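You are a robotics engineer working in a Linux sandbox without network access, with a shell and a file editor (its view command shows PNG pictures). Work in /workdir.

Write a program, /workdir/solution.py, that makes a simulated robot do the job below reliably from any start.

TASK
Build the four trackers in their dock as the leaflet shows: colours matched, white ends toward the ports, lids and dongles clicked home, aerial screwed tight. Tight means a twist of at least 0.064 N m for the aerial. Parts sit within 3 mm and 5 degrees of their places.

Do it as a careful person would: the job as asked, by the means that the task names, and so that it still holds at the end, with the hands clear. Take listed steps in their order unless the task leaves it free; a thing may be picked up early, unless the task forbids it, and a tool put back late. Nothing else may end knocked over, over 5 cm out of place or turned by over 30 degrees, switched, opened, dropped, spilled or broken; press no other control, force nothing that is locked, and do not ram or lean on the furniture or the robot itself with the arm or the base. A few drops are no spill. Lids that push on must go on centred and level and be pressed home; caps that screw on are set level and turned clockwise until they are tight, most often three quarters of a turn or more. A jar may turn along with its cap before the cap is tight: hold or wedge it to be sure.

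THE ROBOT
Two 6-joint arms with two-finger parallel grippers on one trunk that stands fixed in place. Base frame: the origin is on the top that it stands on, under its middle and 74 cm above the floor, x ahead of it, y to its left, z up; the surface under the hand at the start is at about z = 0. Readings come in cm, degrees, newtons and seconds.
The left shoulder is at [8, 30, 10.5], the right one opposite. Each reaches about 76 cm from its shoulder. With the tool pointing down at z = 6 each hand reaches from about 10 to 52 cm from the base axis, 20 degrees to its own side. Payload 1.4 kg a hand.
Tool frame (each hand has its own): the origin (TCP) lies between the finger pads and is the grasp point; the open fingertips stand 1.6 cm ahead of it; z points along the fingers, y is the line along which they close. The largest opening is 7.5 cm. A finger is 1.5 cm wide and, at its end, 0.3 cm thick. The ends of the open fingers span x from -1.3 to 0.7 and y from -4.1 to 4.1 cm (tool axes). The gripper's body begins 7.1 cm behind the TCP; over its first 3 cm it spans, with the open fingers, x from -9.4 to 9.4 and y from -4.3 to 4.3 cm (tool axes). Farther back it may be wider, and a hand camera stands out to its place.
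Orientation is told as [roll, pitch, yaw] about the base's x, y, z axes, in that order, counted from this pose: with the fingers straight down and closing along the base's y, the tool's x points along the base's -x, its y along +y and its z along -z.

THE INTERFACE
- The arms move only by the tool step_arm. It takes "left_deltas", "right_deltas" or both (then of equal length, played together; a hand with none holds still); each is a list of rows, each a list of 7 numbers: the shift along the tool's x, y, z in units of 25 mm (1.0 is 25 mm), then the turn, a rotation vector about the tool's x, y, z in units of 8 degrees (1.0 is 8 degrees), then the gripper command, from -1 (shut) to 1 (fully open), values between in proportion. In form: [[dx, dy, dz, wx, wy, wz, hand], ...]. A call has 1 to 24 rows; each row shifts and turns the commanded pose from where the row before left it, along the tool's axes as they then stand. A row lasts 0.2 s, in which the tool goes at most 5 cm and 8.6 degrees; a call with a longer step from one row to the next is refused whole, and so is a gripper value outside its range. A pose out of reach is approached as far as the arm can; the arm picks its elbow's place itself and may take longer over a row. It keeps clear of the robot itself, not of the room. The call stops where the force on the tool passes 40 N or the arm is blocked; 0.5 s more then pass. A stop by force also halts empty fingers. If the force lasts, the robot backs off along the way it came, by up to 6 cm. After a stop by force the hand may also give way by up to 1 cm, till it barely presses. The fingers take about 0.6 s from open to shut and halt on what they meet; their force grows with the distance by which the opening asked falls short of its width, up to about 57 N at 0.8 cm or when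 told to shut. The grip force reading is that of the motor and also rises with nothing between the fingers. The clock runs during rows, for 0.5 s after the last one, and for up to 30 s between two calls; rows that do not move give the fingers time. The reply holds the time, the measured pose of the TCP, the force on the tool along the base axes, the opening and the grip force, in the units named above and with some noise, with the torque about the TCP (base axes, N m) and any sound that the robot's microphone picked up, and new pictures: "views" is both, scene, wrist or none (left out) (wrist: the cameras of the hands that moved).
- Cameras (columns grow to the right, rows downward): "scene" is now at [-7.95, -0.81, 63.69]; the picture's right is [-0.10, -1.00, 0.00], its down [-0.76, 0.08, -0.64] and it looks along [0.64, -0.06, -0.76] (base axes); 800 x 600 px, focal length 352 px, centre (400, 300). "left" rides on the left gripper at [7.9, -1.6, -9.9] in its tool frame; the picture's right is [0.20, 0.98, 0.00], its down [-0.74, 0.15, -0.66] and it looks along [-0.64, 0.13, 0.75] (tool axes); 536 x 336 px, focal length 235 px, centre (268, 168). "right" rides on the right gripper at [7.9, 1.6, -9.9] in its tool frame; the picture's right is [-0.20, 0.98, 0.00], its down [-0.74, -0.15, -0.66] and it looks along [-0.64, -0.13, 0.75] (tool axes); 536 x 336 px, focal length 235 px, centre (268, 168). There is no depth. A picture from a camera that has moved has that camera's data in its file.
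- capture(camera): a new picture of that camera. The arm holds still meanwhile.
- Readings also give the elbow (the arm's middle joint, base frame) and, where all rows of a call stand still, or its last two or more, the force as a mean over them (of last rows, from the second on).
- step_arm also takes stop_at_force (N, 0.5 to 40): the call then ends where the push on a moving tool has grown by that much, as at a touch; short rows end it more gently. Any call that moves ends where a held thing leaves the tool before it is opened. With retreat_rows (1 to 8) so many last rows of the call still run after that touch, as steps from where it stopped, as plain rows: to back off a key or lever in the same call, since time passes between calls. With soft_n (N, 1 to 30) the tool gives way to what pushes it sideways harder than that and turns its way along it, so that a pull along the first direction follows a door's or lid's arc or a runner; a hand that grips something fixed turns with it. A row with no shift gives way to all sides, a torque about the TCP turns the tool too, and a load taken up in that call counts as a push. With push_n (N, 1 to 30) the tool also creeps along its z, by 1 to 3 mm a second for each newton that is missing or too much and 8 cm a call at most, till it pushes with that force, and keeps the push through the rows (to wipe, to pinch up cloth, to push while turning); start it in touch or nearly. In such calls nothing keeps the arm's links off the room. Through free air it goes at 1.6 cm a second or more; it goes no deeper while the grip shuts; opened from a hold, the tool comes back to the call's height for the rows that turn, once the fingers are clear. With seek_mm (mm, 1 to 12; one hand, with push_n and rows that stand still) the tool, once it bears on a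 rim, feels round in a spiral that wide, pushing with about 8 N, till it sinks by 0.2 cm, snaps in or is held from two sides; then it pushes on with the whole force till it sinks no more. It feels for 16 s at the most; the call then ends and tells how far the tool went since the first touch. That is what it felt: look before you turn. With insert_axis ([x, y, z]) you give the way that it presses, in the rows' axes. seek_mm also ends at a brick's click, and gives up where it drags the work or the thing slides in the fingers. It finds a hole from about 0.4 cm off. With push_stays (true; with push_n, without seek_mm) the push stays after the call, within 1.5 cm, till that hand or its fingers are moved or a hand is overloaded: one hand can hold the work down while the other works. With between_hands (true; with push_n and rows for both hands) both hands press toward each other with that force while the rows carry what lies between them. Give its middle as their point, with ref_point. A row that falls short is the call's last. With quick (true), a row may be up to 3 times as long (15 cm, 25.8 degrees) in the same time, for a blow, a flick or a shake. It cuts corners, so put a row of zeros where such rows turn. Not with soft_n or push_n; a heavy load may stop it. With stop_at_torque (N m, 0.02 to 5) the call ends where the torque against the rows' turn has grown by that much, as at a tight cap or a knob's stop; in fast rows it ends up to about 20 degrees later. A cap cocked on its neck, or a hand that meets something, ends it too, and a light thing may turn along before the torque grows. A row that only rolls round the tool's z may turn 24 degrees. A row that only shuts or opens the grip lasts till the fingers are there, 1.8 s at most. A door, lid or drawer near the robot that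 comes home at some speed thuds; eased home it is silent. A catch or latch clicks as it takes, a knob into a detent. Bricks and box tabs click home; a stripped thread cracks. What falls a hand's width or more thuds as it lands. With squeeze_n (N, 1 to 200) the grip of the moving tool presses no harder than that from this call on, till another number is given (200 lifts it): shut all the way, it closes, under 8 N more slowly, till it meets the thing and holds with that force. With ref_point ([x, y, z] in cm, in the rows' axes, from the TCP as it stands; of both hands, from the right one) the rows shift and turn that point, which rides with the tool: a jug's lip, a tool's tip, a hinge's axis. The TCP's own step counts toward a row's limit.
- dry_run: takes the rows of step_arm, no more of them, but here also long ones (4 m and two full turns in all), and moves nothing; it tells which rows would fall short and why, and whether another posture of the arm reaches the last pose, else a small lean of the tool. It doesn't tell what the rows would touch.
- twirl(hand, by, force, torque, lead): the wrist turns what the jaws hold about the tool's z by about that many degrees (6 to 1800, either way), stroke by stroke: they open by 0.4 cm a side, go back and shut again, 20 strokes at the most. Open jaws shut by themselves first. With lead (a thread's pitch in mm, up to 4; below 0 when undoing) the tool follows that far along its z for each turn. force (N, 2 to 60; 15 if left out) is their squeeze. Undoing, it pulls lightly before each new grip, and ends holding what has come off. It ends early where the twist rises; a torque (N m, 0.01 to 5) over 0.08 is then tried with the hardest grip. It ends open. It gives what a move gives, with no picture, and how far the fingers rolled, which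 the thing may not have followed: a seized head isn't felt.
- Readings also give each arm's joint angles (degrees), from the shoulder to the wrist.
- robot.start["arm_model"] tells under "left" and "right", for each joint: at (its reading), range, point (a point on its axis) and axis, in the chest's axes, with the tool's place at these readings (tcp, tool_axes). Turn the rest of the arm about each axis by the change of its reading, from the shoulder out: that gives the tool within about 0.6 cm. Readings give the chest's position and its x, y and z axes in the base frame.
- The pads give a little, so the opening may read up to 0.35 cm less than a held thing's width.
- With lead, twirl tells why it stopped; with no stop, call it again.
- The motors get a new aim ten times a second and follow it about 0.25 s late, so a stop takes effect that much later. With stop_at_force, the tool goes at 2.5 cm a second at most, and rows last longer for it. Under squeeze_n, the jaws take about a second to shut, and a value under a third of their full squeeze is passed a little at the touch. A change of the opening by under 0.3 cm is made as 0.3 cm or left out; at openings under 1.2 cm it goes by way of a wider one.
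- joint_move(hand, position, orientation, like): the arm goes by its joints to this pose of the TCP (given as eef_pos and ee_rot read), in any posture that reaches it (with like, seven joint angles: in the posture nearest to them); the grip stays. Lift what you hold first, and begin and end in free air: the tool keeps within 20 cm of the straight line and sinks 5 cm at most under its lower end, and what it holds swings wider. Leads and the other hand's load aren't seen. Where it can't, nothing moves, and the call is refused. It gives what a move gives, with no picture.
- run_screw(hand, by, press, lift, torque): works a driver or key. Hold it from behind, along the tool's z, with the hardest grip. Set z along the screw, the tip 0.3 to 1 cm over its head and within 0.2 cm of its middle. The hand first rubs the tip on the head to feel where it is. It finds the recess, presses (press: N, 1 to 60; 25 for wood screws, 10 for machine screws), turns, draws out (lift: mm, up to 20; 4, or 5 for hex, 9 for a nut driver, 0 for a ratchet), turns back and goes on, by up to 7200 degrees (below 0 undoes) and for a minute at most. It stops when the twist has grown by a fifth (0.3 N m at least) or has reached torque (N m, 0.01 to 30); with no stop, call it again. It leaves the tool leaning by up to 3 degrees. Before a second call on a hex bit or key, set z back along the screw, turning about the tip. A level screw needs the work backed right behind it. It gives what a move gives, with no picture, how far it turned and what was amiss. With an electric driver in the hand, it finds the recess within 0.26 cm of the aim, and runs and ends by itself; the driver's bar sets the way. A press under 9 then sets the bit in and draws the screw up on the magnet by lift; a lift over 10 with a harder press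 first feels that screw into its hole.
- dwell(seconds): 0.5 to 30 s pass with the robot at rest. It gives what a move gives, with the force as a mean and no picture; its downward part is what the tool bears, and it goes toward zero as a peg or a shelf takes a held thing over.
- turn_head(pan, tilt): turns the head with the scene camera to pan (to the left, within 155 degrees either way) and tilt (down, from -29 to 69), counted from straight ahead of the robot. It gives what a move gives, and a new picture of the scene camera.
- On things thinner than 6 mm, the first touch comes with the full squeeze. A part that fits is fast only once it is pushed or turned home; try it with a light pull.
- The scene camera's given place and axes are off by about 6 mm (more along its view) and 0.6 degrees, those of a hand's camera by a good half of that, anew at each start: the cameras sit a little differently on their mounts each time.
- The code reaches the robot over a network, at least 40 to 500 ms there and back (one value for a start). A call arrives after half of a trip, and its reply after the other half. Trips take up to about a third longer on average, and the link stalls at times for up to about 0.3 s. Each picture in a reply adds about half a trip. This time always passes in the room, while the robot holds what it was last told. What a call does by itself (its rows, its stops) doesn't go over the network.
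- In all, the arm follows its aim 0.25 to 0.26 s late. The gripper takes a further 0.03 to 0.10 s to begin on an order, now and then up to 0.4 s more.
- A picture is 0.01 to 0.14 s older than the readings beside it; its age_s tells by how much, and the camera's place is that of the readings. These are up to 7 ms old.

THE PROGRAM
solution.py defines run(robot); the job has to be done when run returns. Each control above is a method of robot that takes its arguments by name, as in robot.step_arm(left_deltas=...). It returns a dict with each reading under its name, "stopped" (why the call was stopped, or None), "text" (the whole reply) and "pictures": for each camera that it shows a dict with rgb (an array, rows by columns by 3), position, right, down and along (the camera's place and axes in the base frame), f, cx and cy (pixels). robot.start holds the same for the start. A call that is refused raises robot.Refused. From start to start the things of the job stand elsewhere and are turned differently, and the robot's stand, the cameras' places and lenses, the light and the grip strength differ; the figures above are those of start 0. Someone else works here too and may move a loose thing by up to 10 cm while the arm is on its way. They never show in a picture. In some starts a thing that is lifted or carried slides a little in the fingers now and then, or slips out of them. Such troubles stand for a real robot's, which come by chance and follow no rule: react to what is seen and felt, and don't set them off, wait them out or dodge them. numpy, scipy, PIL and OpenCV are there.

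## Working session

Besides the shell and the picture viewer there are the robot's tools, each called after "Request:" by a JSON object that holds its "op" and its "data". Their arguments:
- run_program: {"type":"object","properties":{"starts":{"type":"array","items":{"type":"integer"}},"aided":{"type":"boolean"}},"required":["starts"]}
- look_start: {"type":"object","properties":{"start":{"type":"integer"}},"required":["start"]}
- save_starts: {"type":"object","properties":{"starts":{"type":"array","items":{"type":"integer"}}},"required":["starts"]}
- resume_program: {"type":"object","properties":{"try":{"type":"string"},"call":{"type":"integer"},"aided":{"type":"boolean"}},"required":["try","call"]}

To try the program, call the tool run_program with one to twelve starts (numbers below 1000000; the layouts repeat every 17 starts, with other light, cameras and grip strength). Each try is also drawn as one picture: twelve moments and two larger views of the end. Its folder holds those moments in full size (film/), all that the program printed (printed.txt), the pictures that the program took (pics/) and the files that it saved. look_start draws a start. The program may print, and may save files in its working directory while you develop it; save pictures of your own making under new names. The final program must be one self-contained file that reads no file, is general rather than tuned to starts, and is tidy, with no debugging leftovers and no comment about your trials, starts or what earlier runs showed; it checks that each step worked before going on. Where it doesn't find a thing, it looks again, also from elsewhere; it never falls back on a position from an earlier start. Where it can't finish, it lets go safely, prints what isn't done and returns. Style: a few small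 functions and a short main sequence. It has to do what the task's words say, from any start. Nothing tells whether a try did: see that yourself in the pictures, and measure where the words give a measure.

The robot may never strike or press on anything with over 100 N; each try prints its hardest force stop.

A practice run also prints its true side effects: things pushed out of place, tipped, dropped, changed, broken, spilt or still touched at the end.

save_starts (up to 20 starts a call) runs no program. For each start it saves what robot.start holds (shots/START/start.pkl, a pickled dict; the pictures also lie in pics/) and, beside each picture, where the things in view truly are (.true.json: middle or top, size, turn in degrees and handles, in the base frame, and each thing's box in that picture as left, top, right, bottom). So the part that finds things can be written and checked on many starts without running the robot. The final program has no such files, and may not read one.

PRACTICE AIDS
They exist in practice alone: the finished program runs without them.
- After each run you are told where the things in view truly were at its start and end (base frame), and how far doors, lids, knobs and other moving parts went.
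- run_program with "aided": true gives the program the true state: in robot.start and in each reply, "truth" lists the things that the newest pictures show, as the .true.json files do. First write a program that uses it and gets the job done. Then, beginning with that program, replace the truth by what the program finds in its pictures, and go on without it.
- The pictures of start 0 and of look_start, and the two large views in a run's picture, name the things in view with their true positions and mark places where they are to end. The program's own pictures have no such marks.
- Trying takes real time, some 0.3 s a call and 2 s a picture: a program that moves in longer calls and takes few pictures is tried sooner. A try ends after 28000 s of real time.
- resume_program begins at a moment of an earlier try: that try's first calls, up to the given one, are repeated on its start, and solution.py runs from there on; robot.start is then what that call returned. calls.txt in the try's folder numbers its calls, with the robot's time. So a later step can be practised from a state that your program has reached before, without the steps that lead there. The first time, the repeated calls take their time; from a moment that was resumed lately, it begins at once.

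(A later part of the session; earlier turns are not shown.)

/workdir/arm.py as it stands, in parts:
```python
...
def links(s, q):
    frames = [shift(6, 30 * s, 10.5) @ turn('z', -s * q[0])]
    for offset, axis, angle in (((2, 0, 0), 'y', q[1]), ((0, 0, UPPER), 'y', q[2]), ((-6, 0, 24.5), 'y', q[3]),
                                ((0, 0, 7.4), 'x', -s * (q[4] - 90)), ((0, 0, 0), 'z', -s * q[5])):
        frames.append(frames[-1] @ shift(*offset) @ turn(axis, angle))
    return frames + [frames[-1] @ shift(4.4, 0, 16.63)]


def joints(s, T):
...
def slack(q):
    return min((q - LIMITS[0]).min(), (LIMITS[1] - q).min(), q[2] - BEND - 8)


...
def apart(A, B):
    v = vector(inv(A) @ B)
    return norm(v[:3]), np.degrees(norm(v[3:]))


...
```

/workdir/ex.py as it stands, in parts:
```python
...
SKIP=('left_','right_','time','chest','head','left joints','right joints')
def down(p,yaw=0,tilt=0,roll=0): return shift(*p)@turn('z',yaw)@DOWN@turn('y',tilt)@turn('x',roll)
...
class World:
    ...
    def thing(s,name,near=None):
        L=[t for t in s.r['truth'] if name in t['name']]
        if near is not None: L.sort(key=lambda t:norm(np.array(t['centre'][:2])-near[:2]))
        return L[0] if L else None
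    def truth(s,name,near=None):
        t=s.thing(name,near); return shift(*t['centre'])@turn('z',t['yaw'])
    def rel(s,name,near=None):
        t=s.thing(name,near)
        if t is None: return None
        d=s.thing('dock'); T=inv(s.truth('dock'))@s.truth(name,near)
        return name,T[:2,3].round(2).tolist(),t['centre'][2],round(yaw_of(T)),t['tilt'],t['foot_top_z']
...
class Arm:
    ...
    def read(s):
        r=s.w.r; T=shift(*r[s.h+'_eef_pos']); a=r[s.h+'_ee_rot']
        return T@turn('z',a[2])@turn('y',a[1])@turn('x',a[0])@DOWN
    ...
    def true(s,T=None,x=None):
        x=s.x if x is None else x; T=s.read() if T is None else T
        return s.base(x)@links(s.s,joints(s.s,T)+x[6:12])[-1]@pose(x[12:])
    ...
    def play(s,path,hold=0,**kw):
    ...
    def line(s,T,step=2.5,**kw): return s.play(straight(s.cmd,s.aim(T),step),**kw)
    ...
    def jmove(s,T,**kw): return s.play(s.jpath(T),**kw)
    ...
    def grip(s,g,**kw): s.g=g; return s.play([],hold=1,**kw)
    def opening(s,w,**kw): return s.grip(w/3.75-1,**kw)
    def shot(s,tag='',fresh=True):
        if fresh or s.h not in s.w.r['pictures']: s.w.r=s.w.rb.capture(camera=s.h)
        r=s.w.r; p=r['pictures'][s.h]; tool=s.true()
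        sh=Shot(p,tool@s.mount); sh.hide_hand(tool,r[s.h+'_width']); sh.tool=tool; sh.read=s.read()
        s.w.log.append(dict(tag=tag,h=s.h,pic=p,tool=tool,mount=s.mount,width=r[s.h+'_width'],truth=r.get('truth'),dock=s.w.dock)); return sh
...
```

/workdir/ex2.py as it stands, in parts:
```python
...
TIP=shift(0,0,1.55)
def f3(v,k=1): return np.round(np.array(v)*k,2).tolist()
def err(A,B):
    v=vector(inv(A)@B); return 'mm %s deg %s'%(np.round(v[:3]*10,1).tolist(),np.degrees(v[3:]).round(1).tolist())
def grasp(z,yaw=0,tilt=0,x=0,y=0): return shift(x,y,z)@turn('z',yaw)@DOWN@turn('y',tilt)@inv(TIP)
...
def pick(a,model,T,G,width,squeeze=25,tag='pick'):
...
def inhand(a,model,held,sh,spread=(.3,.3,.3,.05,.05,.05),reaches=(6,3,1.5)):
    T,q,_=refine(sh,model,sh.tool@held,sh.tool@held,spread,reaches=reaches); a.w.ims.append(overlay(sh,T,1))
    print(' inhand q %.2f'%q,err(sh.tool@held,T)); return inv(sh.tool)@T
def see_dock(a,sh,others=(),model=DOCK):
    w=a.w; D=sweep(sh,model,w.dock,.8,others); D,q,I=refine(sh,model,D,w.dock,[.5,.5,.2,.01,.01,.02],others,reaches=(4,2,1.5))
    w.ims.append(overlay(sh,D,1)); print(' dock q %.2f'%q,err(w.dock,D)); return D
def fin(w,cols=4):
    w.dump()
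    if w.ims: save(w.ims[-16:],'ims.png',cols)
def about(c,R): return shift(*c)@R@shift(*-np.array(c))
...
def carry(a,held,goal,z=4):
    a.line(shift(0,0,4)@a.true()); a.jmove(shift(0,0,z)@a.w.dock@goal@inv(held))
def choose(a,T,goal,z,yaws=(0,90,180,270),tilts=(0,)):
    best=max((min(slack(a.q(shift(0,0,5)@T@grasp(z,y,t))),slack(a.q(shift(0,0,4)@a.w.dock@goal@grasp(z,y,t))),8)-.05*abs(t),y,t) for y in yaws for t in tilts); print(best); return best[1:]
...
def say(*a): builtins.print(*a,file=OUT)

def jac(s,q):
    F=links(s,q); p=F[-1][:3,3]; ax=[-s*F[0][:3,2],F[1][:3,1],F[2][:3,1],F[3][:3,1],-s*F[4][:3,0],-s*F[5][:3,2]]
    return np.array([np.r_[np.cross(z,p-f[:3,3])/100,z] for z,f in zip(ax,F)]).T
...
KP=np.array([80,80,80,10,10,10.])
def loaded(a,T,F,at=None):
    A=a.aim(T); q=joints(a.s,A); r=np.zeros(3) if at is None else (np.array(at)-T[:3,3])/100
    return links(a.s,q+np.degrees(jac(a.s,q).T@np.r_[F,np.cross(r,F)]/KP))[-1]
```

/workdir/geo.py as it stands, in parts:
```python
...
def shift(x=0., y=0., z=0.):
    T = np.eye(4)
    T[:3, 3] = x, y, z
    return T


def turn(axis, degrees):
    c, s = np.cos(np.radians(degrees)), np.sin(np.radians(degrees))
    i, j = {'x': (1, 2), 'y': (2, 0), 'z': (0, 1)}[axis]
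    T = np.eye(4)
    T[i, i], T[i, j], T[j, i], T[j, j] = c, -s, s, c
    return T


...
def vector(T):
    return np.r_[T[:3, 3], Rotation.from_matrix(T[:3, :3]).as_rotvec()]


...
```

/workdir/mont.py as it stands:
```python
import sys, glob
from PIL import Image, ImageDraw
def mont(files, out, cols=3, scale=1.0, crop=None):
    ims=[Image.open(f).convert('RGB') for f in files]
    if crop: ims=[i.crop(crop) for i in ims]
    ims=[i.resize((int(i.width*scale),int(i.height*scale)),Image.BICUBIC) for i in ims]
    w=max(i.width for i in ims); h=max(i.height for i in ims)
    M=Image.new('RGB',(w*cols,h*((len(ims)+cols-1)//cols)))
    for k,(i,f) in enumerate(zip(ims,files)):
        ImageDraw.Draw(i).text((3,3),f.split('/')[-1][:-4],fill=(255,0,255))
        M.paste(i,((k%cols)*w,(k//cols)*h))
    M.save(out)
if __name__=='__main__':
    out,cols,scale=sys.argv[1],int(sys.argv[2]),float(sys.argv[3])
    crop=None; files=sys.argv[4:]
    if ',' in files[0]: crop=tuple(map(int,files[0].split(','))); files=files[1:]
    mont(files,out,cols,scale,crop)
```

Request:
{"op": "run_program", "data": {"starts": [1], "aided": true}}

```text
start 1: the program ran to its end; ended at 189 s after 96 calls; force stops 0; side effects: none; picture: runs/014_start1/film.png
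truly, at the start (base frame, cm): charging dock middle [22.2, -8.9, 1.8], turned 170.0 degrees; red tracker shell middle [54.4, 41.6, 1.0], turned -157.0 degrees; battery middle [34.2, 36.0, 0.8], turned -62.0 degrees; yellow tracker shell middle [19.8, 27.1, 1.0], turned -114.0 degrees; battery middle [20.9, 18.6, 0.8], turned -157.0 degrees; green tracker shell middle [12.2, 6.7, 1.0], turned 64.0 degrees; battery middle [26.2, 11.5, 0.8], turned 133.0 degrees; blue tracker shell middle [35.7, 5.6, 1.0], turned -55.0 degrees; battery middle [33.9, 27.1, 0.8], turned -3.0 degrees; tracker lid middle [44.8, -6.9, 0.7], turned 114.0 degrees; red dongle middle [45.7, -22.6, 0.6], turned 63.0 degrees; tracker lid middle [22.7, -29.9, 0.7], turned 110.0 degrees; yellow dongle middle [49.7, -34.8, 0.6], turned -80.0 degrees; tracker lid middle [43.4, -15.4, 0.7], turned -45.0 degrees; green dongle middle [47.4, -29.6, 0.6], turned -100.0 degrees; tracker lid middle [60.2, -29.1, 0.7], turned 122.0 degrees
truly, at the end (base frame, cm): charging dock middle [22.2, -8.9, 1.8], turned 170.0 degrees; red tracker shell middle [54.4, 41.6, 1.0], turned -157.0 degrees; battery middle [34.2, 36.0, 0.8], turned -62.0 degrees; yellow tracker shell middle [19.8, 27.1, 1.0], turned -114.0 degrees; battery middle [20.9, 18.6, 0.8], turned -157.0 degrees; green tracker shell middle [12.2, 6.7, 1.0], turned 64.0 degrees; battery middle [26.2, 11.5, 0.8], turned 133.0 degrees; blue tracker shell middle [35.7, 5.6, 1.0], turned -55.0 degrees; battery middle [33.9, 27.1, 0.8], turned -3.0 degrees; tracker lid middle [44.8, -6.9, 0.7], turned 114.0 degrees; red dongle middle [45.7, -22.6, 0.6], turned 63.0 degrees; tracker lid middle [22.7, -29.9, 0.7], turned 110.0 degrees; yellow dongle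 middle [49.7, -34.8, 0.6], turned -80.0 degrees; tracker lid middle [43.4, -15.4, 0.7], turned -45.0 degrees; green dongle middle [47.4, -29.6, 0.6], turned -100.0 degrees; tracker lid middle [60.2, -29.1, 0.7], turned 122.0 degrees
```

```bash
cd /workdir && cat runs/014*/o.txt | cut -c1-290
```

```text
left 0 mid [-0.09  0.21 -0.   -0.04 -0.1  -0.22] half [ 0.22 -0.55  0.26  0.32  0.45  0.42]
left 0 mid [-0.01  0.01  0.24  0.04 -0.04 -0.14] half [ 0.23 -0.47  0.02  0.35  0.48  0.34]
left 0 mid [ 0.03 -0.02  0.23 -0.08  0.06 -0.06] half [ 0.27 -0.47  0.5   0.22  0.4   0.42]
anchor 0.9 mm [-0.3, -0.1, 0.0] deg [-0.0, -0.0, 0.0] []
left 1 mid [ 0.04  0.19 -0.02  0.18  0.04 -0.09] half [ 0.17 -0.5   0.02  0.36  0.2   0.37]
left 1 mid [ 0.04 -0.1   0.53 -0.45 -0.01  0.03] half [ 0.25 -0.65  0.22  0.17  0.35  0.49]
left 1 mid [ 0.16  0.08 -0.01 -0.    0.    0.07] half [ 0.22 -0.34  0.26  0.33  0.48  0.28]
anchor 0.9 mm [0.0, -0.1, 0.1] deg [0.0, 0.1, -0.1] []
left 2 mid [ 0.09  0.01  0.23 -0.16  0.03  0.03] half [ 0.28 -0.54  0.13  0.36  0.48  0.5 ]
left 2 mid [ 0.07  0.21  0.18 -0.18 -0.04 -0.04] half [ 0.19 -0.48  0.16  0.27  0.39  0.38]
left 2 mid [ 0.15  0.26  0.15 -0.22 -0.    0.1 ] half [ 0.26 -0.29  0.38  0.18  0.47  0.41]
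right 0 mid [ 0.01  0.05  0.13 -0.08  0.    0.05] half [ 0.27 -0.81  0.59  0.24  0.3   0.32]
right 0 mid [-0.12  0.27 -0.15  0.13 -0.02 -0.12] half [ 0.24 -0.46  0.12  0.33  0.35  0.38]
right 0 mid [-0.03  0.19 -0.02 -0.02  0.    0.04] half [ 0.23 -0.29  0.32  0.38  0.37  0.11]
anchor 0.9 mm [-0.4, 0.2, 0.0] deg [-0.1, 0.0, 0.0] []
right 1 mid [ 0.04  0.14  0.19 -0.01 -0.06 -0.02] half [ 0.21 -0.78  0.51  0.17  0.41  0.26]
right 1 mid [-0.05  0.2   0.03 -0.08 -0.04 -0.06] half [ 0.17 -0.71  0.37  0.19  0.35  0.27]
right 1 mid [-0.12 -0.1   0.3  -0.08  0.04 -0.04] half [ 0.35 -0.3   0.42  0.16  0.35  0.35]
anchor 0.8 mm [-0.3, 0.1, -0.1] deg [-0.1, -0.0, 0.0] []
right 2 mid [-0.03  0.31 -0.07  0.09 -0.06 -0.07] half [ 0.23 -0.77  0.45  0.22  0.41  0.3 ]
right 2 mid [-0.16  0.08  0.08  0.12  0.05 -0.17] half [ 0.28 -0.74  0.33  0.24  0.49  0.33]
right 2 mid [-0.26  0.1   0.11 -0.17  0.02 -0.07] half [ 0.26 -0.2   0.21  0.33  0.42  0.25]
```

```bash
cd /workdir
cat >> ex2.py <<'E'
LAG=np.array([.24,.55,.35,.27,.4,.35]); SIDEQ=np.array([1.5,0,0,0,1.5,1.5])
def said(w): return [l for l in w.r['text'].split('\n') if not l.startswith(SKIP)]
def qf(a,T,F=(0,0,0),at=None):
    q=a.q(T); r=np.zeros(3) if at is None else (np.array(at)-T[:3,3])/100
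    return q+np.degrees(jac(a.s,q).T@np.r_[F,np.cross(r,F)]/KP)
def qplay(a,legs,**kw):
    q=joints(a.s,a.cmd); P=[]
    for q1,n in legs:
        d,an=apart(links(a.s,q)[-1],links(a.s,q1)[-1]); n=max(n,int(d/2.5)+1,int(an/6)+1)
        P+=[links(a.s,q+(q1-q)*(i+1)/n)[-1] for i in range(n)]; q=q1
    return a.play(P,**kw)
def lag0(a,T): return np.clip((a.q(T)-a.q(shift(0,0,1)@T)-SIDEQ)/(2*LAG),-1,1)*LAG
def landlegs(a,T,lag): return [(a.q(shift(0,0,1.5)@T)+SIDEQ+lag,2),(a.q(shift(0,0,.6)@T)+lag,3),(a.q(T)+lag,2)]
def hover(a,T,lag=None,**kw):
    lag=lag0(a,T) if lag is None else lag
    qplay(a,landlegs(a,T,lag),**kw); return lag+.6*(a.q(T)-joints(a.s,a.read()))
def corner2(a,goal,held,half,depth,sg,lag,dip=.22,o=.2,Fl=2.,Fn=2.,female=False,maxtilt=8,**kw):
    sx,sy=sg; c=(sx*half[0],sy*half[1],0); k=-1 if female else 1
    R=lambda t: about(c,turn('y',t*sx*min(maxtilt,np.degrees(dip/2/half[0])))@turn('x',-t*sy*min(maxtilt,np.degrees(dip/2/half[1]))))
    P=lambda s,z,t: goal@shift(k*sx*s,k*sy*s,z)@R(t)@inv(held); at=goal[:3,3]; d=goal[:3,:3]@[k*sx,k*sy,0]
    legs=landlegs(a,P(-o,depth+.1,1),lag)+[(qf(a,P(-o,depth-dip,1),[0,0,-Fn],at)+lag,3)]
    qplay(a,legs); t1=err(goal@shift(-k*sx*o,-k*sy*o,depth-dip)@R(1),a.true()@held)
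    qplay(a,[(qf(a,P(0,depth-dip,1),d*Fl+[0,0,-Fn],at)+lag,5),(qf(a,P(0,0,0),d*Fl/2+[0,0,-Fn-2],at)+lag,5),(qf(a,P(0,0,0),[0,0,-Fn-2],at)+lag,2)],**kw)
    return t1
E
cat > solution.py <<'E'
import sys
sys.path.insert(0, '/workdir')
from ex2 import *
def run(robot):
    w=World(robot,'/workdir/state1.pkl'); w.ims=[]; rng=np.random.default_rng(0)
    a=w.arms['right']
    S=shift(-3.5,-2.2,-.5)
    name,near,M,goal,z,half,depth,oth='tracker lid',np.array([43.4,-15.4]),LID,S@shift(0,0,1.7),.5,(1.9,2.7),.2,[(SHELL['yellow'],S)]
    a.jmove(down([30,-22,12])); w.r=robot.capture(camera='scene')
    T=w.truth(name,near); T[2,3]=0
    y,t=choose(a,T,goal,z); wd=2*(3 if y%180==0 else 2.2)
    held=pick(a,M,T,grasp(z,y,t),wd,squeeze=55); carry(a,held,goal)
    for k in range(8):
        lag=hover(a,w.dock@goal@shift(0,0,1.3)@inv(held),views='wrist'); sh=a.shot('over',False)
        held=inhand(a,M,held,sh,reaches=(5,3,1.5)); D=see_dock(a,sh,[(M,sh.tool@held)]+[(m,w.dock@T) for m,T in oth]); sg=[(1,1),(1,-1),(-1,1),(-1,-1)][k%4]
        t1=corner2(a,D@goal,held,half,depth,sg,lag,dip=.2,o=.2,female=True)
        say(sg,'touch',t1,'end',err(D@goal,a.true()@held),w.r['right_force'],w.rel(name,w.dock[:3,3])[1:],w.thing('dock')['centre'],said(w))
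    T=a.true()
    for F in (4,8,12,16,20,24,28,12,0):
        qplay(a,[(qf(a,T,[0,0,-F],(T@held)[:3,3])+lag,3)],hold=2); say(F,w.r['right_force'],'%.2f'%(a.true()@held)[2,3],w.rel(name,w.dock[:3,3]),w.thing('dock')['centre'],said(w),[k for k in w.r if not k.startswith(SKIP)])
    a.opening(wd+.8); a.line(shift(0,0,3)@a.true(),views='wrist'); a.shot('after',False); say(w.rel(name,w.dock[:3,3]))
    a.jmove(down([25,-30,14]))
    fin(w)
E
```

```text
(no output)
```

Request:
{"op": "resume_program", "data": {"try": "runs/011_start1", "call": 68, "aided": true}}

```text
start 1: the program ran to its end; ended at 263 s after 48 calls; force stops 0; side effects: none; picture: runs/015_start1/film.png
truly, at the start (base frame, cm): charging dock middle [22.2, -8.9, 1.8], turned 170.0 degrees; red tracker shell middle [54.4, 41.6, 1.0], turned -157.0 degrees; battery middle [34.2, 36.0, 0.8], turned -62.0 degrees; yellow tracker shell middle [19.8, 27.1, 1.0], turned -114.0 degrees; battery middle [20.9, 18.6, 0.8], turned -157.0 degrees; green tracker shell middle [12.2, 6.7, 1.0], turned 64.0 degrees; battery middle [26.2, 11.5, 0.8], turned 133.0 degrees; blue tracker shell middle [35.7, 5.6, 1.0], turned -55.0 degrees; battery middle [33.9, 27.1, 0.8], turned -3.0 degrees; tracker lid middle [44.8, -6.9, 0.7], turned 114.0 degrees; red dongle middle [45.7, -22.6, 0.6], turned 63.0 degrees; tracker lid middle [22.7, -29.9, 0.7], turned 110.0 degrees; yellow dongle middle [49.7, -34.8, 0.6], turned -80.0 degrees; tracker lid middle [43.4, -15.4, 0.7], turned -45.0 degrees; green dongle middle [47.4, -29.6, 0.6], turned -100.0 degrees; tracker lid middle [60.2, -29.1, 0.7], turned 122.0 degrees
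truly, at the end (base frame, cm): charging dock middle [22.2, -8.9, 1.8], turned 170.0 degrees; red tracker shell middle [54.4, 41.6, 1.0], turned -157.0 degrees; battery middle [34.2, 36.0, 0.8], turned -62.0 degrees; yellow tracker shell middle [26.0, -7.4, 3.0], turned 170.0 degrees; battery middle [26.0, -7.3, 3.8], turned 170.0 degrees; green tracker shell middle [12.2, 6.7, 1.0], turned 64.0 degrees; battery middle [26.2, 11.5, 0.8], turned 133.0 degrees; blue tracker shell middle [35.7, 5.6, 1.0], turned -55.0 degrees; battery middle [33.9, 27.1, 0.8], turned -3.0 degrees; tracker lid middle [44.8, -6.9, 0.7], turned 114.0 degrees; red dongle middle [45.7, -22.6, 0.6], turned 63.0 degrees; tracker lid middle [22.7, -29.9, 0.7], turned 110.0 degrees; yellow dongle middle [49.7, -34.8, 0.6], turned -80.0 degrees; tracker lid middle [26.0, -7.4, 4.3], turned 170.0 degrees; green dongle middle [47.4, -29.6, 0.6], turned -100.0 degrees; tracker lid middle [60.2, -29.1, 0.7], turned 122.0 degrees
(8.0, 180, 0)
pick q 0.95 mm [-0.6, 2.3, -0.2] deg [0.0, -0.3, 0.6]
pick q 0.95 mm [0.2, -0.0, 0.2] deg [0.0, -0.2, -0.0]
 at grasp mm [2.4, -0.9, -0.4] deg [1.0, 0.2, 0.3]
 shut t 171.2 [ 43.76 -15.3    2.1 ] F [0.0, 0.5, 1.2] M [0.0, -0.02, 0.04] w 5.91 51.4 None []
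 inhand q 0.88 mm [0.9, -0.2, -0.1] deg [-0.9, -0.6, -0.0]
 inhand q 0.88 mm [0.1, 0.0, 0.3] deg [0.1, -0.1, 0.0]
 dock q 0.97 mm [-1.0, -0.5, -0.4] deg [-0.1, -0.0, -0.0]
 inhand q 0.88 mm [0.1, -0.0, 0.1] deg [-0.1, -0.3, 0.1]
 dock q 0.97 mm [-1.2, -0.0, -0.2] deg [-0.1, 0.0, -0.1]
 inhand q 0.96 mm [0.4, -0.2, 0.4] deg [-0.5, -0.1, 0.5]
 dock q 0.96 mm [-1.2, -0.3, -0.3] deg [-0.1, 0.0, -0.0]
 inhand q 0.94 mm [-0.1, -0.0, -0.1] deg [-0.2, -0.0, 0.1]
 dock q 0.94 mm [-1.3, -0.4, -0.1] deg [-0.1, 0.1, -0.1]
 inhand q 0.92 mm [0.0, -0.1, 0.0] deg [-0.2, -0.0, 0.1]
 dock q 0.95 mm [-1.4, -0.3, -0.4] deg [-0.0, 0.0, -0.0]
 inhand q 0.92 mm [0.0, -0.0, -0.0] deg [0.0, 0.1, -0.1]
 dock q 0.93 mm [-1.1, -0.4, -0.1] deg [-0.1, 0.1, -0.0]
 inhand q 0.97 mm [-0.2, 0.1, -0.1] deg [0.0, -0.0, 0.1]
 dock q 0.95 mm [-1.1, -0.4, -0.2] deg [-0.1, 0.0, -0.0]
 inhand q 0.91 mm [-0.0, 0.1, -0.0] deg [0.2, 0.2, -0.3]
 dock q 0.96 mm [-1.2, -0.1, -0.2] deg [-0.1, 0.1, -0.0]
```

```bash
cd /workdir && cat runs/015*/o.txt | cut -c1-290
```

```text
(1, 1) touch mm [-0.3, 1.9, -1.2] deg [0.0, -0.3, 0.1] end mm [-1.1, -0.3, -0.7] deg [-0.7, 0.2, 0.0] [-0.8, 0.1, 4.8] ([-3.66, -2.27], 4.4, 0, 1, [3.7, 5.2]) [22.2, -8.9, 1.8] []
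(1, -1) touch mm [-0.7, 1.6, -1.5] deg [-0.1, 0.4, -0.0] end mm [-0.2, 0.4, -1.0] deg [-0.2, 0.2, -0.1] [0.2, -0.4, 4.3] ([-3.6, -2.06], 4.4, 0, 1, [3.7, 5.2]) [22.2, -8.9, 1.8] []
(-1, 1) touch mm [-0.7, 1.9, -0.1] deg [-0.3, 0.4, -0.2] end mm [0.3, -0.9, -0.4] deg [-1.0, -0.6, 0.1] [0.5, 0.2, 6.3] ([-3.56, -2.25], 4.4, 0, 1, [3.7, 5.2]) [22.2, -8.9, 1.8] []
(-1, -1) touch mm [0.5, -0.7, 5.0] deg [-1.1, -0.0, 0.3] end mm [1.2, 0.0, -0.6] deg [-0.5, -0.8, 0.1] [0.5, 0.0, 4.4] ([-3.48, -2.14], 4.4, -1, 0, [3.7, 5.1]) [22.2, -8.9, 1.8] []
(1, 1) touch mm [-0.5, 1.8, 0.2] deg [0.1, 0.1, -0.1] end mm [-0.3, -0.3, -0.3] deg [-0.5, -0.1, 0.3] [-0.2, 0.6, 4.4] ([-3.56, -2.25], 4.4, 0, 1, [3.7, 5.2]) [22.2, -8.9, 1.8] []
(1, -1) touch mm [1.0, 2.0, -1.2] deg [-0.2, -0.0, -0.0] end mm [-0.6, 0.9, -0.5] deg [-0.5, 0.2, 0.2] [0.7, -0.3, 2.7] ([-3.6, -2.06], 4.4, 0, 1, [3.7, 5.2]) [22.2, -8.9, 1.8] []
(-1, 1) touch mm [-0.4, 2.7, -0.7] deg [-0.1, 0.4, 0.1] end mm [1.2, -0.9, -0.7] deg [-1.3, -1.1, 0.0] [-0.7, -0.1, 5.8] ([-3.46, -2.24], 4.4, -1, 1, [3.7, 5.2]) [22.2, -8.9, 1.8] []
(-1, -1) touch mm [0.3, 0.7, -0.4] deg [-0.2, 0.5, 0.3] end mm [1.6, 0.1, -1.0] deg [-0.3, -0.9, 0.2] [-0.6, -0.7, 4.6] ([-3.48, -2.14], 4.4, 0, 0, [3.7, 5.1]) [22.2, -8.9, 1.8] []
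4 [0.3, 0.1, 6.0] 3.59 ('tracker lid', [-3.48, -2.14], 4.4, 0, 0, [3.7, 5.1]) [22.2, -8.9, 1.8] [] ['stopped', 'text', 'truth', 'pictures']
8 [0.6, 0.8, 9.5] 3.55 ('tracker lid', [-3.48, -2.14], 4.4, 0, 0, [3.7, 5.1]) [22.2, -8.9, 1.8] [] ['stopped', 'text', 'truth', 'pictures']
12 [0.4, 0.3, 12.1] 3.51 ('tracker lid', [-3.48, -2.14], 4.4, 0, 0, [3.7, 5.1]) [22.2, -8.9, 1.8] [] ['stopped', 'text', 'truth', 'pictures']
16 [0.5, 0.9, 16.5] 3.47 ('tracker lid', [-3.5, -2.04], 4.4, 0, 0, [3.7, 5.1]) [22.2, -8.9, 1.8] [] ['stopped', 'text', 'truth', 'pictures']
20 [0.2, 2.2, 20.8] 3.32 ('tracker lid', [-3.48, -2.14], 4.3, 0, 0, [3.6, 5.0]) [22.2, -8.9, 1.8] ['heard: snap'] ['stopped', 'text', 'heard', 'truth', 'pictures']
24 [1.0, 2.1, 23.5] 3.29 ('tracker lid', [-3.48, -2.14], 4.3, 0, 0, [3.6, 5.0]) [22.2, -8.9, 1.8] [] ['stopped', 'text', 'truth', 'pictures']
28 [0.3, -0.4, 25.3] 3.16 ('tracker lid', [-3.48, -2.14], 4.3, 0, 0, [3.6, 5.0]) [22.2, -8.9, 1.8] [] ['stopped', 'text', 'truth', 'pictures']
12 [-0.1, 0.9, 11.6] 3.40 ('tracker lid', [-3.48, -2.14], 4.3, 0, 0, [3.6, 5.0]) [22.2, -8.9, 1.8] [] ['stopped', 'text', 'truth', 'pictures']
0 [0.2, 0.9, 1.1] 3.52 ('tracker lid', [-3.48, -2.14], 4.3, 0, 0, [3.6, 5.0]) [22.2, -8.9, 1.8] [] ['stopped', 'text', 'truth', 'pictures']
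('tracker lid', [-3.48, -2.14], 4.3, 0, 0, [3.6, 5.0])
```

```bash
cd /workdir
tail -1 runs/015_start1/calls.txt
cat > solution.py <<'E'
import sys
sys.path.insert(0, '/workdir')
from ex2 import *
def anchor(a):
    r=a.w.r; h=a.h; T=a.read()
    a.w.r=a.w.rb.joint_move(hand=h,position=r[h+'_eef_pos'],orientation=r[h+'_ee_rot'],like=r[h+'_joint angles']); a.cmd=T
def run(robot):
    w=World(robot,'/workdir/state1.pkl'); w.ims=[]; rng=np.random.default_rng(0)
    a=w.arms['right']; anchor(a); w.r=robot.capture(camera='scene')
    name='yellow dongle'; M=DONGLE['yellow']; T=w.truth(name)@turn('x',90); T[2,3]=.58
    flat=turn('x',-90)
    opts=[flat@grasp(-.2,y,t,0,-1.4) for y,t in((90,30),(-90,-30))]
    for G in opts: say(slack(a.q(T@G)),slack(a.q(shift(0,0,4)@T@G)),(T@G)[:3,2],(T@G)[:3,0],-T[:3,2])
    name='blue dongle'; M=DONGLE['blue']; T=w.truth(name)@turn('x',90); T[2,3]=.58
    for G in opts: say(slack(a.q(T@G)),slack(a.q(shift(0,0,4)@T@G)),(T@G)[:3,2],(T@G)[:3,0],-T[:3,2])
E
```

```text
116 262.9 s step_arm
```

Request:
{"op": "resume_program", "data": {"try": "runs/015_start1", "call": 116, "aided": true}}

```text
start 1: the program crashed; ended at 264 s after 2 calls; force stops 0; side effects: none; picture: runs/016_start1/film.png
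truly, at the start (base frame, cm): charging dock middle [22.2, -8.9, 1.8], turned 170.0 degrees; red tracker shell middle [54.4, 41.6, 1.0], turned -157.0 degrees; battery middle [34.2, 36.0, 0.8], turned -62.0 degrees; yellow tracker shell middle [19.8, 27.1, 1.0], turned -114.0 degrees; battery middle [20.9, 18.6, 0.8], turned -157.0 degrees; green tracker shell middle [12.2, 6.7, 1.0], turned 64.0 degrees; battery middle [26.2, 11.5, 0.8], turned 133.0 degrees; blue tracker shell middle [35.7, 5.6, 1.0], turned -55.0 degrees; battery middle [33.9, 27.1, 0.8], turned -3.0 degrees; tracker lid middle [44.8, -6.9, 0.7], turned 114.0 degrees; red dongle middle [45.7, -22.6, 0.6], turned 63.0 degrees; tracker lid middle [22.7, -29.9, 0.7], turned 110.0 degrees; yellow dongle middle [49.7, -34.8, 0.6], turned -80.0 degrees; tracker lid middle [43.4, -15.4, 0.7], turned -45.0 degrees; green dongle middle [47.4, -29.6, 0.6], turned -100.0 degrees; tracker lid middle [60.2, -29.1, 0.7], turned 122.0 degrees
truly, at the end (base frame, cm): charging dock middle [22.2, -8.9, 1.8], turned 170.0 degrees; red tracker shell middle [54.4, 41.6, 1.0], turned -157.0 degrees; battery middle [34.2, 36.0, 0.8], turned -62.0 degrees; yellow tracker shell middle [26.0, -7.4, 3.0], turned 170.0 degrees; battery middle [26.0, -7.3, 3.8], turned 170.0 degrees; green tracker shell middle [12.2, 6.7, 1.0], turned 64.0 degrees; battery middle [26.2, 11.5, 0.8], turned 133.0 degrees; blue tracker shell middle [35.7, 5.6, 1.0], turned -55.0 degrees; battery middle [33.9, 27.1, 0.8], turned -3.0 degrees; tracker lid middle [44.8, -6.9, 0.7], turned 114.0 degrees; red dongle middle [45.7, -22.6, 0.6], turned 63.0 degrees; tracker lid middle [22.7, -29.9, 0.7], turned 110.0 degrees; yellow dongle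 middle [49.7, -34.8, 0.6], turned -80.0 degrees; tracker lid middle [26.0, -7.4, 4.3], turned 170.0 degrees; green dongle middle [47.4, -29.6, 0.6], turned -100.0 degrees; tracker lid middle [60.2, -29.1, 0.7], turned 122.0 degrees
Traceback (most recent call last):
  File "solution.py", line 14, in run
    name='blue dongle'; M=DONGLE['blue']; T=w.truth(name)@turn('x',90); T[2,3]=.58
                                            ~~~~~~~^^^^^^
  File "/workdir/ex.py", line 26, in truth
    t=s.thing(name,near); return shift(*t['centre'])@turn('z',t['yaw'])
                                        ~^^^^^^^^^^
TypeError: 'NoneType' object is not subscriptable
```

```bash
cd /workdir && cat runs/016*/o.txt | cut -c1-290
```

```text
-26.699617652195258 -30.581022484608383 [-0.492 -0.087 -0.866] [-0.853 -0.15   0.5  ] [ 0.985  0.174 -0.   ]
-50.05197092588105 -50.03345405759387 [-0.492 -0.087 -0.866] [ 0.853  0.15  -0.5  ] [ 0.985  0.174 -0.   ]
```

```bash
cd /workdir && cat >> ex2.py <<'E'
def anchor(a):
    r=a.w.r; h=a.h; T=a.read()
    a.w.r=a.w.rb.joint_move(hand=h,position=r[h+'_eef_pos'],orientation=r[h+'_ee_rot'],like=r[h+'_joint angles']); a.cmd=T
E
cat > solution.py <<'E'
import sys
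sys.path.insert(0, '/workdir')
from ex2 import *
def run(robot):
    w=World(robot,'/workdir/state1.pkl'); w.ims=[]; rng=np.random.default_rng(0)
    a=w.arms['right']; anchor(a)
    name='blue dongle'; M=DONGLE['blue']; T=shift(36.7,-28.8,.58)@turn('z',-125)@turn('x',90)
    flat=turn('x',-90)
    opts=[flat@grasp(-.2,y,t,0,-1.4) for y,t in((90,30),(-90,-30))]
    G=max(opts,key=lambda G:slack(a.q(T@G))); say([slack(a.q(T@G)) for G in opts])
    held=pick(a,M,T,G,1.8,squeeze=20); say('held',f3(vector(held)),w.r['right_width'])
    a.line(shift(0,0,5)@a.true())
    s=np.sign(-held[0,2]); say('plug toward tool x',s)
    wall=w.dock@shift(-7,6.49,-H)   # y outward
    def at(n,h): return wall@shift(0,n,h)@turn('z',90*s)@DOWN@inv(TIP)
    L=3.65
    P=lambda al,extra: at(L*np.cos(np.radians(al))+.25-extra,.7+L*np.sin(np.radians(al)))
    say(slack(a.q(P(30,0))),(P(30,0)@held)[:3,2],wall[:3,1])
    a.jmove(shift(0,0,4)@P(30,-1)); a.line(P(30,-1),step=1,views='wrist'); a.shot('pre',False); say(w.thing(name))
    a.grip(-1,squeeze_n=3); say(w.r['right_grip_force'],w.r['right_width'])
    for al in (30,45,60,75,88):
        a.line(P(al,.5),step=.3,views='wrist'); sh=a.shot('piv',False); w.ims.append(sh.raw); t=w.thing(name)
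        say(al,err(P(al,0),a.true()),w.r['right_force'],w.r['right_grip_force'],t and (t['tilt'],t['centre'],t['foot_top_z']),w.thing('dock')['centre'],said(w),w.r['stopped'])
    a.grip(-1,squeeze_n=50); a.line(P(88,-1.5),step=.5); a.line(shift(0,0,4)@a.true(),views='wrist'); sh=a.shot('up',False); w.ims.append(sh.raw)
    say(w.thing(name),(a.true()@TIP)[:3,3])
    fin(w)
E
```

```text
(no output)
```

Request:
{"op": "resume_program", "data": {"try": "runs/015_start1", "call": 116, "aided": true}}

```text
start 1: the program ran to its end; ended at 298 s after 23 calls; force stops 0; side effects: dock dongle blue is still touched; picture: runs/017_start1/film.png
truly, at the start (base frame, cm): charging dock middle [22.2, -8.9, 1.8], turned 170.0 degrees; red tracker shell middle [54.4, 41.6, 1.0], turned -157.0 degrees; battery middle [34.2, 36.0, 0.8], turned -62.0 degrees; yellow tracker shell middle [19.8, 27.1, 1.0], turned -114.0 degrees; battery middle [20.9, 18.6, 0.8], turned -157.0 degrees; green tracker shell middle [12.2, 6.7, 1.0], turned 64.0 degrees; battery middle [26.2, 11.5, 0.8], turned 133.0 degrees; blue tracker shell middle [35.7, 5.6, 1.0], turned -55.0 degrees; battery middle [33.9, 27.1, 0.8], turned -3.0 degrees; tracker lid middle [44.8, -6.9, 0.7], turned 114.0 degrees; red dongle middle [45.7, -22.6, 0.6], turned 63.0 degrees; tracker lid middle [22.7, -29.9, 0.7], turned 110.0 degrees; yellow dongle middle [49.7, -34.8, 0.6], turned -80.0 degrees; tracker lid middle [43.4, -15.4, 0.7], turned -45.0 degrees; green dongle middle [47.4, -29.6, 0.6], turned -100.0 degrees; tracker lid middle [60.2, -29.1, 0.7], turned 122.0 degrees
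truly, at the end (base frame, cm): charging dock middle [22.2, -8.9, 1.8], turned 170.0 degrees; red tracker shell middle [54.4, 41.6, 1.0], turned -157.0 degrees; battery middle [34.2, 36.0, 0.8], turned -62.0 degrees; yellow tracker shell middle [26.0, -7.4, 3.0], turned 170.0 degrees; green tracker shell middle [12.2, 6.7, 1.0], turned 64.0 degrees; battery middle [26.2, 11.5, 0.8], turned 133.0 degrees; blue tracker shell middle [35.7, 5.6, 1.0], turned -55.0 degrees; battery middle [33.9, 27.1, 0.8], turned -3.0 degrees; tracker lid middle [44.8, -6.9, 0.7], turned 114.0 degrees; red dongle middle [45.7, -22.6, 0.6], turned 63.0 degrees; tracker lid middle [22.7, -29.9, 0.7], turned 110.0 degrees; yellow dongle middle [49.7, -34.8, 0.6], turned -80.0 degrees; tracker lid middle [26.0, -7.4, 4.3], turned 170.0 degrees; green dongle middle [47.4, -29.6, 0.6], turned -100.0 degrees; tracker lid middle [60.2, -29.1, 0.7], turned 122.0 degrees; blue dongle middle [27.9, -16.7, 9.7], turned -11.0 degrees
STOP t 265.5 [ 31.26 -28.75  12.37] F [-0.9, 0.8, -0.5] M [-0.01, -0.04, 0.03] w 3.43 0.0 None ['right hand out of reach, approached as far as the arm can: row 5 (row 5: joint 4 at its end (1 is at the shoulder); short by 0.8 cm and 3.0 degrees)']
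pick q 0.85 mm [0.0, -0.3, -0.4] deg [-0.0, 0.0, -0.2]
pick q 0.89 mm [-0.8, 0.3, 0.0] deg [-0.0, 0.1, -0.2]
 at grasp mm [0.3, -0.3, -1.9] deg [-0.4, -0.3, 0.5]
 shut t 276.6 [ 36.18 -28.59   1.91] F [-0.3, 0.2, 5.1] M [-0.04, -0.02, 0.03] w 1.75 20.2 None []
 inhand q 0.86 mm [0.1, -0.3, -0.4] deg [-0.8, 0.1, 0.0]
STOP t 278.8 [ 36.02 -28.51   4.5 ] F [1.0, 0.5, -0.6] M [0.01, -0.04, 0.01] w 1.75 19.5 None ['right hand out of reach, approached as far as the arm can: row 1 (row 1: joint 4 at its end (1 is at the shoulder); short by 0.9 cm and 0.0 degrees)']
```

```bash
cd /workdir && cat runs/017*/o.txt | cut -c1-290; python3 mont.py v/a.png 1 0.8 runs/017_start1/ims.png
```

```text
[np.float64(6.451242624770629), np.float64(-31.58903335338465)]
held [-1.22, -0.01, 0.87, -0.82, 0.83, -1.41] 1.75
plug toward tool x -1.0
32.37597313960128 [-0.144 -0.861 -0.487] [-0.167 -0.986  0.   ]
{'name': 'blue dongle', 'centre': [27.5, -19.7, 4.0], 'size': [1.8, 1.2, 4.4], 'yaw': -11.0, 'tilt': 121, 'foot_top_z': [2.4, 5.7]}
7.1 1.77
30 mm [-5.4, 0.3, -2.6] deg [0.2, -0.5, 0.0] [-1.1, -0.4, 0.3] 6.3 (121, [27.5, -18.4, 3.7], [2.1, 5.4]) [22.2, -8.9, 1.8] [] None
45 mm [-6.0, -0.3, -2.1] deg [0.4, -0.8, -0.1] [-0.9, -0.5, -0.9] 7.0 (121, [27.8, -17.7, 4.4], [2.8, 6.1]) [22.2, -8.9, 1.8] [] None
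60 mm [-5.4, 0.1, -2.3] deg [0.2, -0.5, 0.0] [-0.8, -0.1, -0.6] 6.9 (121, [27.8, -17.0, 5.0], [3.4, 6.7]) [22.2, -8.9, 1.8] [] None
75 mm [-5.7, -0.1, -3.2] deg [0.3, -0.6, 0.0] [-1.1, -2.1, -0.6] 6.8 (121, [28.0, -16.1, 5.5], [3.8, 7.1]) [22.2, -8.9, 1.8] [] None
88 mm [-6.2, 0.6, -4.0] deg [0.2, -0.6, -0.1] [0.1, -1.2, -1.7] 6.6 (121, [28.1, -15.3, 5.7], [4.0, 7.3]) [22.2, -8.9, 1.8] [] None
{'name': 'blue dongle', 'centre': [27.9, -16.7, 9.7], 'size': [1.8, 1.2, 4.4], 'yaw': -11.0, 'tilt': 121, 'foot_top_z': [8.0, 11.3]} [ 27.661 -17.663   8.782]
```

View /workdir/v/a.png

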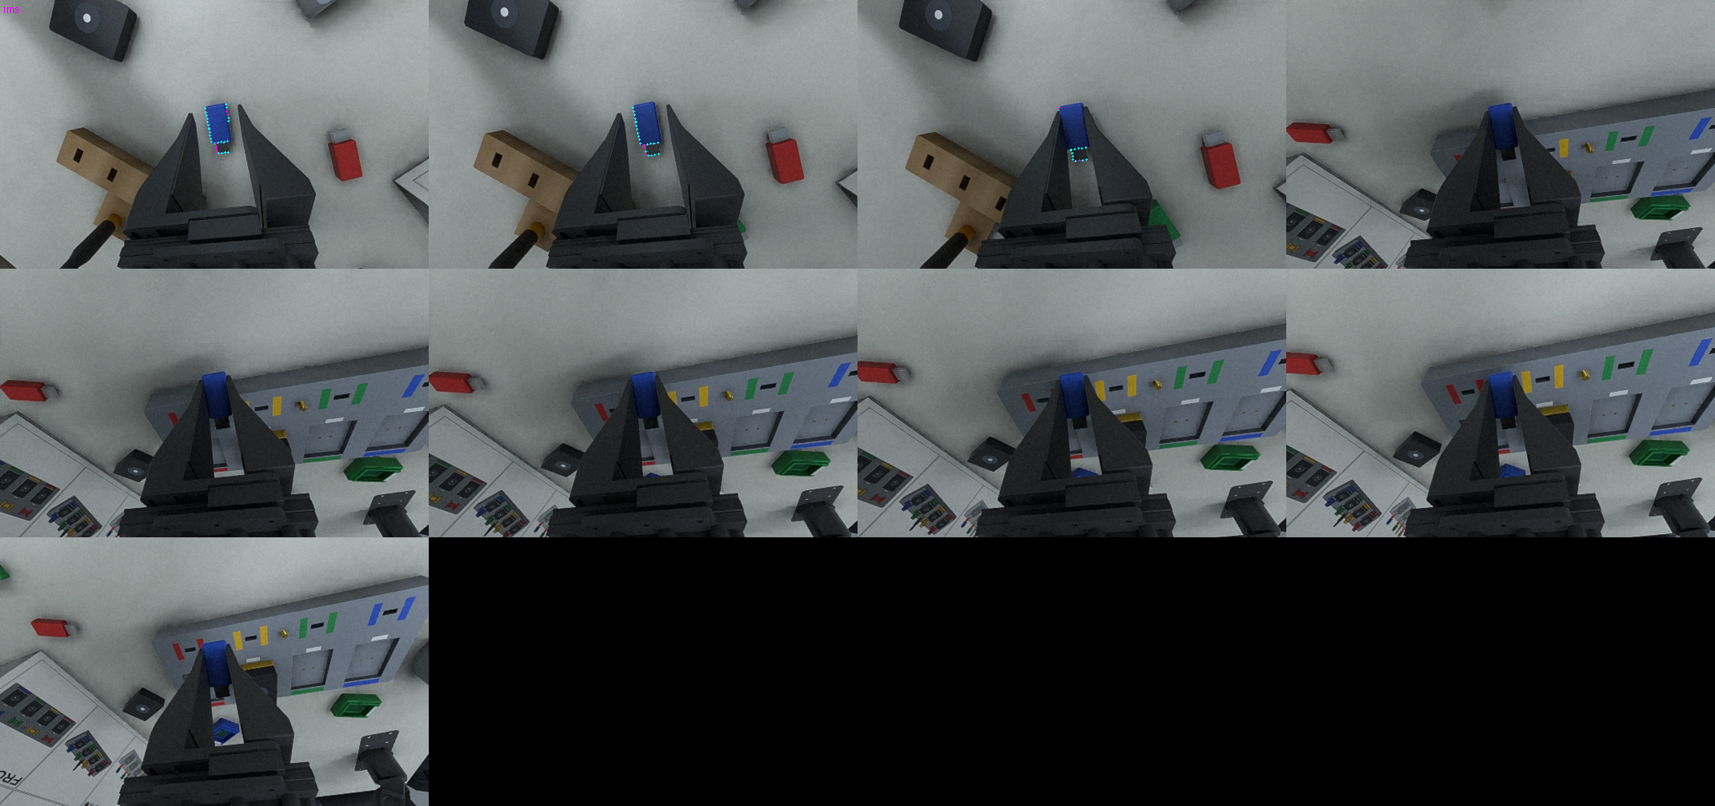

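```bash
cd /workdir && sed -i 's/grasp(-.2,y,t,0,-1.4) for y,t in((90,30),(-90,-30))/grasp(-.05,y,t,0,-1.4) for y,t in((90,-30),(-90,30))/' solution.py
```

```text
(no output)
```

Request:
{"op": "resume_program", "data": {"try": "runs/015_start1", "call": 116, "aided": true}}

```text
start 1: the program ran to its end; ended at 296 s after 20 calls; force stops 0; side effects: dock dongle blue is still touched; picture: runs/018_start1/film.png
truly, at the start (base frame, cm): charging dock middle [22.2, -8.9, 1.8], turned 170.0 degrees; red tracker shell middle [54.4, 41.6, 1.0], turned -157.0 degrees; battery middle [34.2, 36.0, 0.8], turned -62.0 degrees; yellow tracker shell middle [19.8, 27.1, 1.0], turned -114.0 degrees; battery middle [20.9, 18.6, 0.8], turned -157.0 degrees; green tracker shell middle [12.2, 6.7, 1.0], turned 64.0 degrees; battery middle [26.2, 11.5, 0.8], turned 133.0 degrees; blue tracker shell middle [35.7, 5.6, 1.0], turned -55.0 degrees; battery middle [33.9, 27.1, 0.8], turned -3.0 degrees; tracker lid middle [44.8, -6.9, 0.7], turned 114.0 degrees; red dongle middle [45.7, -22.6, 0.6], turned 63.0 degrees; tracker lid middle [22.7, -29.9, 0.7], turned 110.0 degrees; yellow dongle middle [49.7, -34.8, 0.6], turned -80.0 degrees; tracker lid middle [43.4, -15.4, 0.7], turned -45.0 degrees; green dongle middle [47.4, -29.6, 0.6], turned -100.0 degrees; tracker lid middle [60.2, -29.1, 0.7], turned 122.0 degrees
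truly, at the end (base frame, cm): charging dock middle [22.2, -8.9, 1.8], turned 170.0 degrees; red tracker shell middle [54.4, 41.6, 1.0], turned -157.0 degrees; battery middle [34.2, 36.0, 0.8], turned -62.0 degrees; yellow tracker shell middle [26.0, -7.4, 3.0], turned 170.0 degrees; green tracker shell middle [12.2, 6.7, 1.0], turned 64.0 degrees; battery middle [26.2, 11.5, 0.8], turned 133.0 degrees; blue tracker shell middle [35.7, 5.6, 1.0], turned -55.0 degrees; battery middle [33.9, 27.1, 0.8], turned -3.0 degrees; tracker lid middle [44.8, -6.9, 0.7], turned 114.0 degrees; red dongle middle [45.7, -22.6, 0.6], turned 63.0 degrees; tracker lid middle [22.7, -29.9, 0.7], turned 110.0 degrees; yellow dongle middle [49.7, -34.8, 0.6], turned -80.0 degrees; tracker lid middle [26.0, -7.4, 4.3], turned 170.0 degrees; green dongle middle [47.4, -29.6, 0.6], turned -100.0 degrees; blue dongle middle [27.4, -18.2, 6.6], turned -10.0 degrees; aerial middle [35.9, -43.7, 4.9], turned 15.0 degrees
pick q 0.65 mm [-3.0, 1.6, -0.1] deg [-0.0, 0.0, -0.4]
pick q 0.53 mm [0.5, 0.2, -0.1] deg [-0.0, -0.0, 0.5]
 at grasp mm [0.7, -0.6, 0.0] deg [-0.3, -0.1, 0.0]
 shut t 274.2 [ 34.95 -27.4    1.82] F [-0.5, 0.1, 0.1] M [0.0, -0.07, -0.01] w 1.73 19.3 None []
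 inhand q 0.69 mm [-0.6, -0.4, -0.3] deg [-0.9, 0.3, 0.2]
```

```bash
cd /workdir && cat runs/018*/o.txt | cut -c1-290; python3 mont.py v/a.png 1 0.8 runs/018_start1/ims.png
```

```text
[np.float64(40.37266238835619), np.float64(-2.9289252149945213)]
held [-1.42, 0.06, 2.1, -1.59, 1.6, -0.91] 1.73
plug toward tool x -1.0
32.37597313960128 [-0.138 -0.847  0.514] [-0.167 -0.986  0.   ]
{'name': 'blue dongle', 'centre': [27.4, -19.5, 2.3], 'size': [1.8, 1.2, 4.4], 'yaw': -10.0, 'tilt': 61, 'foot_top_z': [0.7, 3.9]}
6.6 1.77
30 mm [-0.1, 1.5, 0.0] deg [-0.1, 0.5, 0.1] [-0.9, -2.1, -0.2] 7.2 (60, [27.4, -18.4, 1.9], [0.3, 3.5]) [22.2, -8.9, 1.8] [] None
45 mm [3.3, 2.3, 1.9] deg [-0.4, 1.4, 0.2] [-1.0, -1.5, 0.3] 5.3 (55, [27.4, -18.3, 2.3], [0.6, 4.1]) [22.2, -8.9, 1.8] [] None
60 mm [4.9, 3.0, 1.1] deg [-0.2, 1.9, 0.3] [-0.8, -2.0, 0.1] 4.9 (43, [27.4, -18.1, 2.7], [0.7, 4.7]) [22.2, -8.9, 1.8] [] None
75 mm [4.7, 3.3, -0.7] deg [-0.1, 2.1, 0.2] [-1.0, -2.0, 0.2] 4.8 (27, [27.4, -17.6, 3.0], [0.8, 5.2]) [22.2, -8.9, 1.8] [] None
88 mm [6.4, 3.1, -0.4] deg [-0.3, 2.3, 0.2] [-0.4, -1.9, 0.4] 4.6 (16, [27.5, -17.4, 3.0], [0.7, 5.3]) [22.2, -8.9, 1.8] [] None
{'name': 'blue dongle', 'centre': [27.4, -18.2, 6.6], 'size': [1.8, 1.2, 4.4], 'yaw': -10.0, 'tilt': 18, 'foot_top_z': [4.3, 8.9]} [ 27.365 -18.467   8.022]
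```

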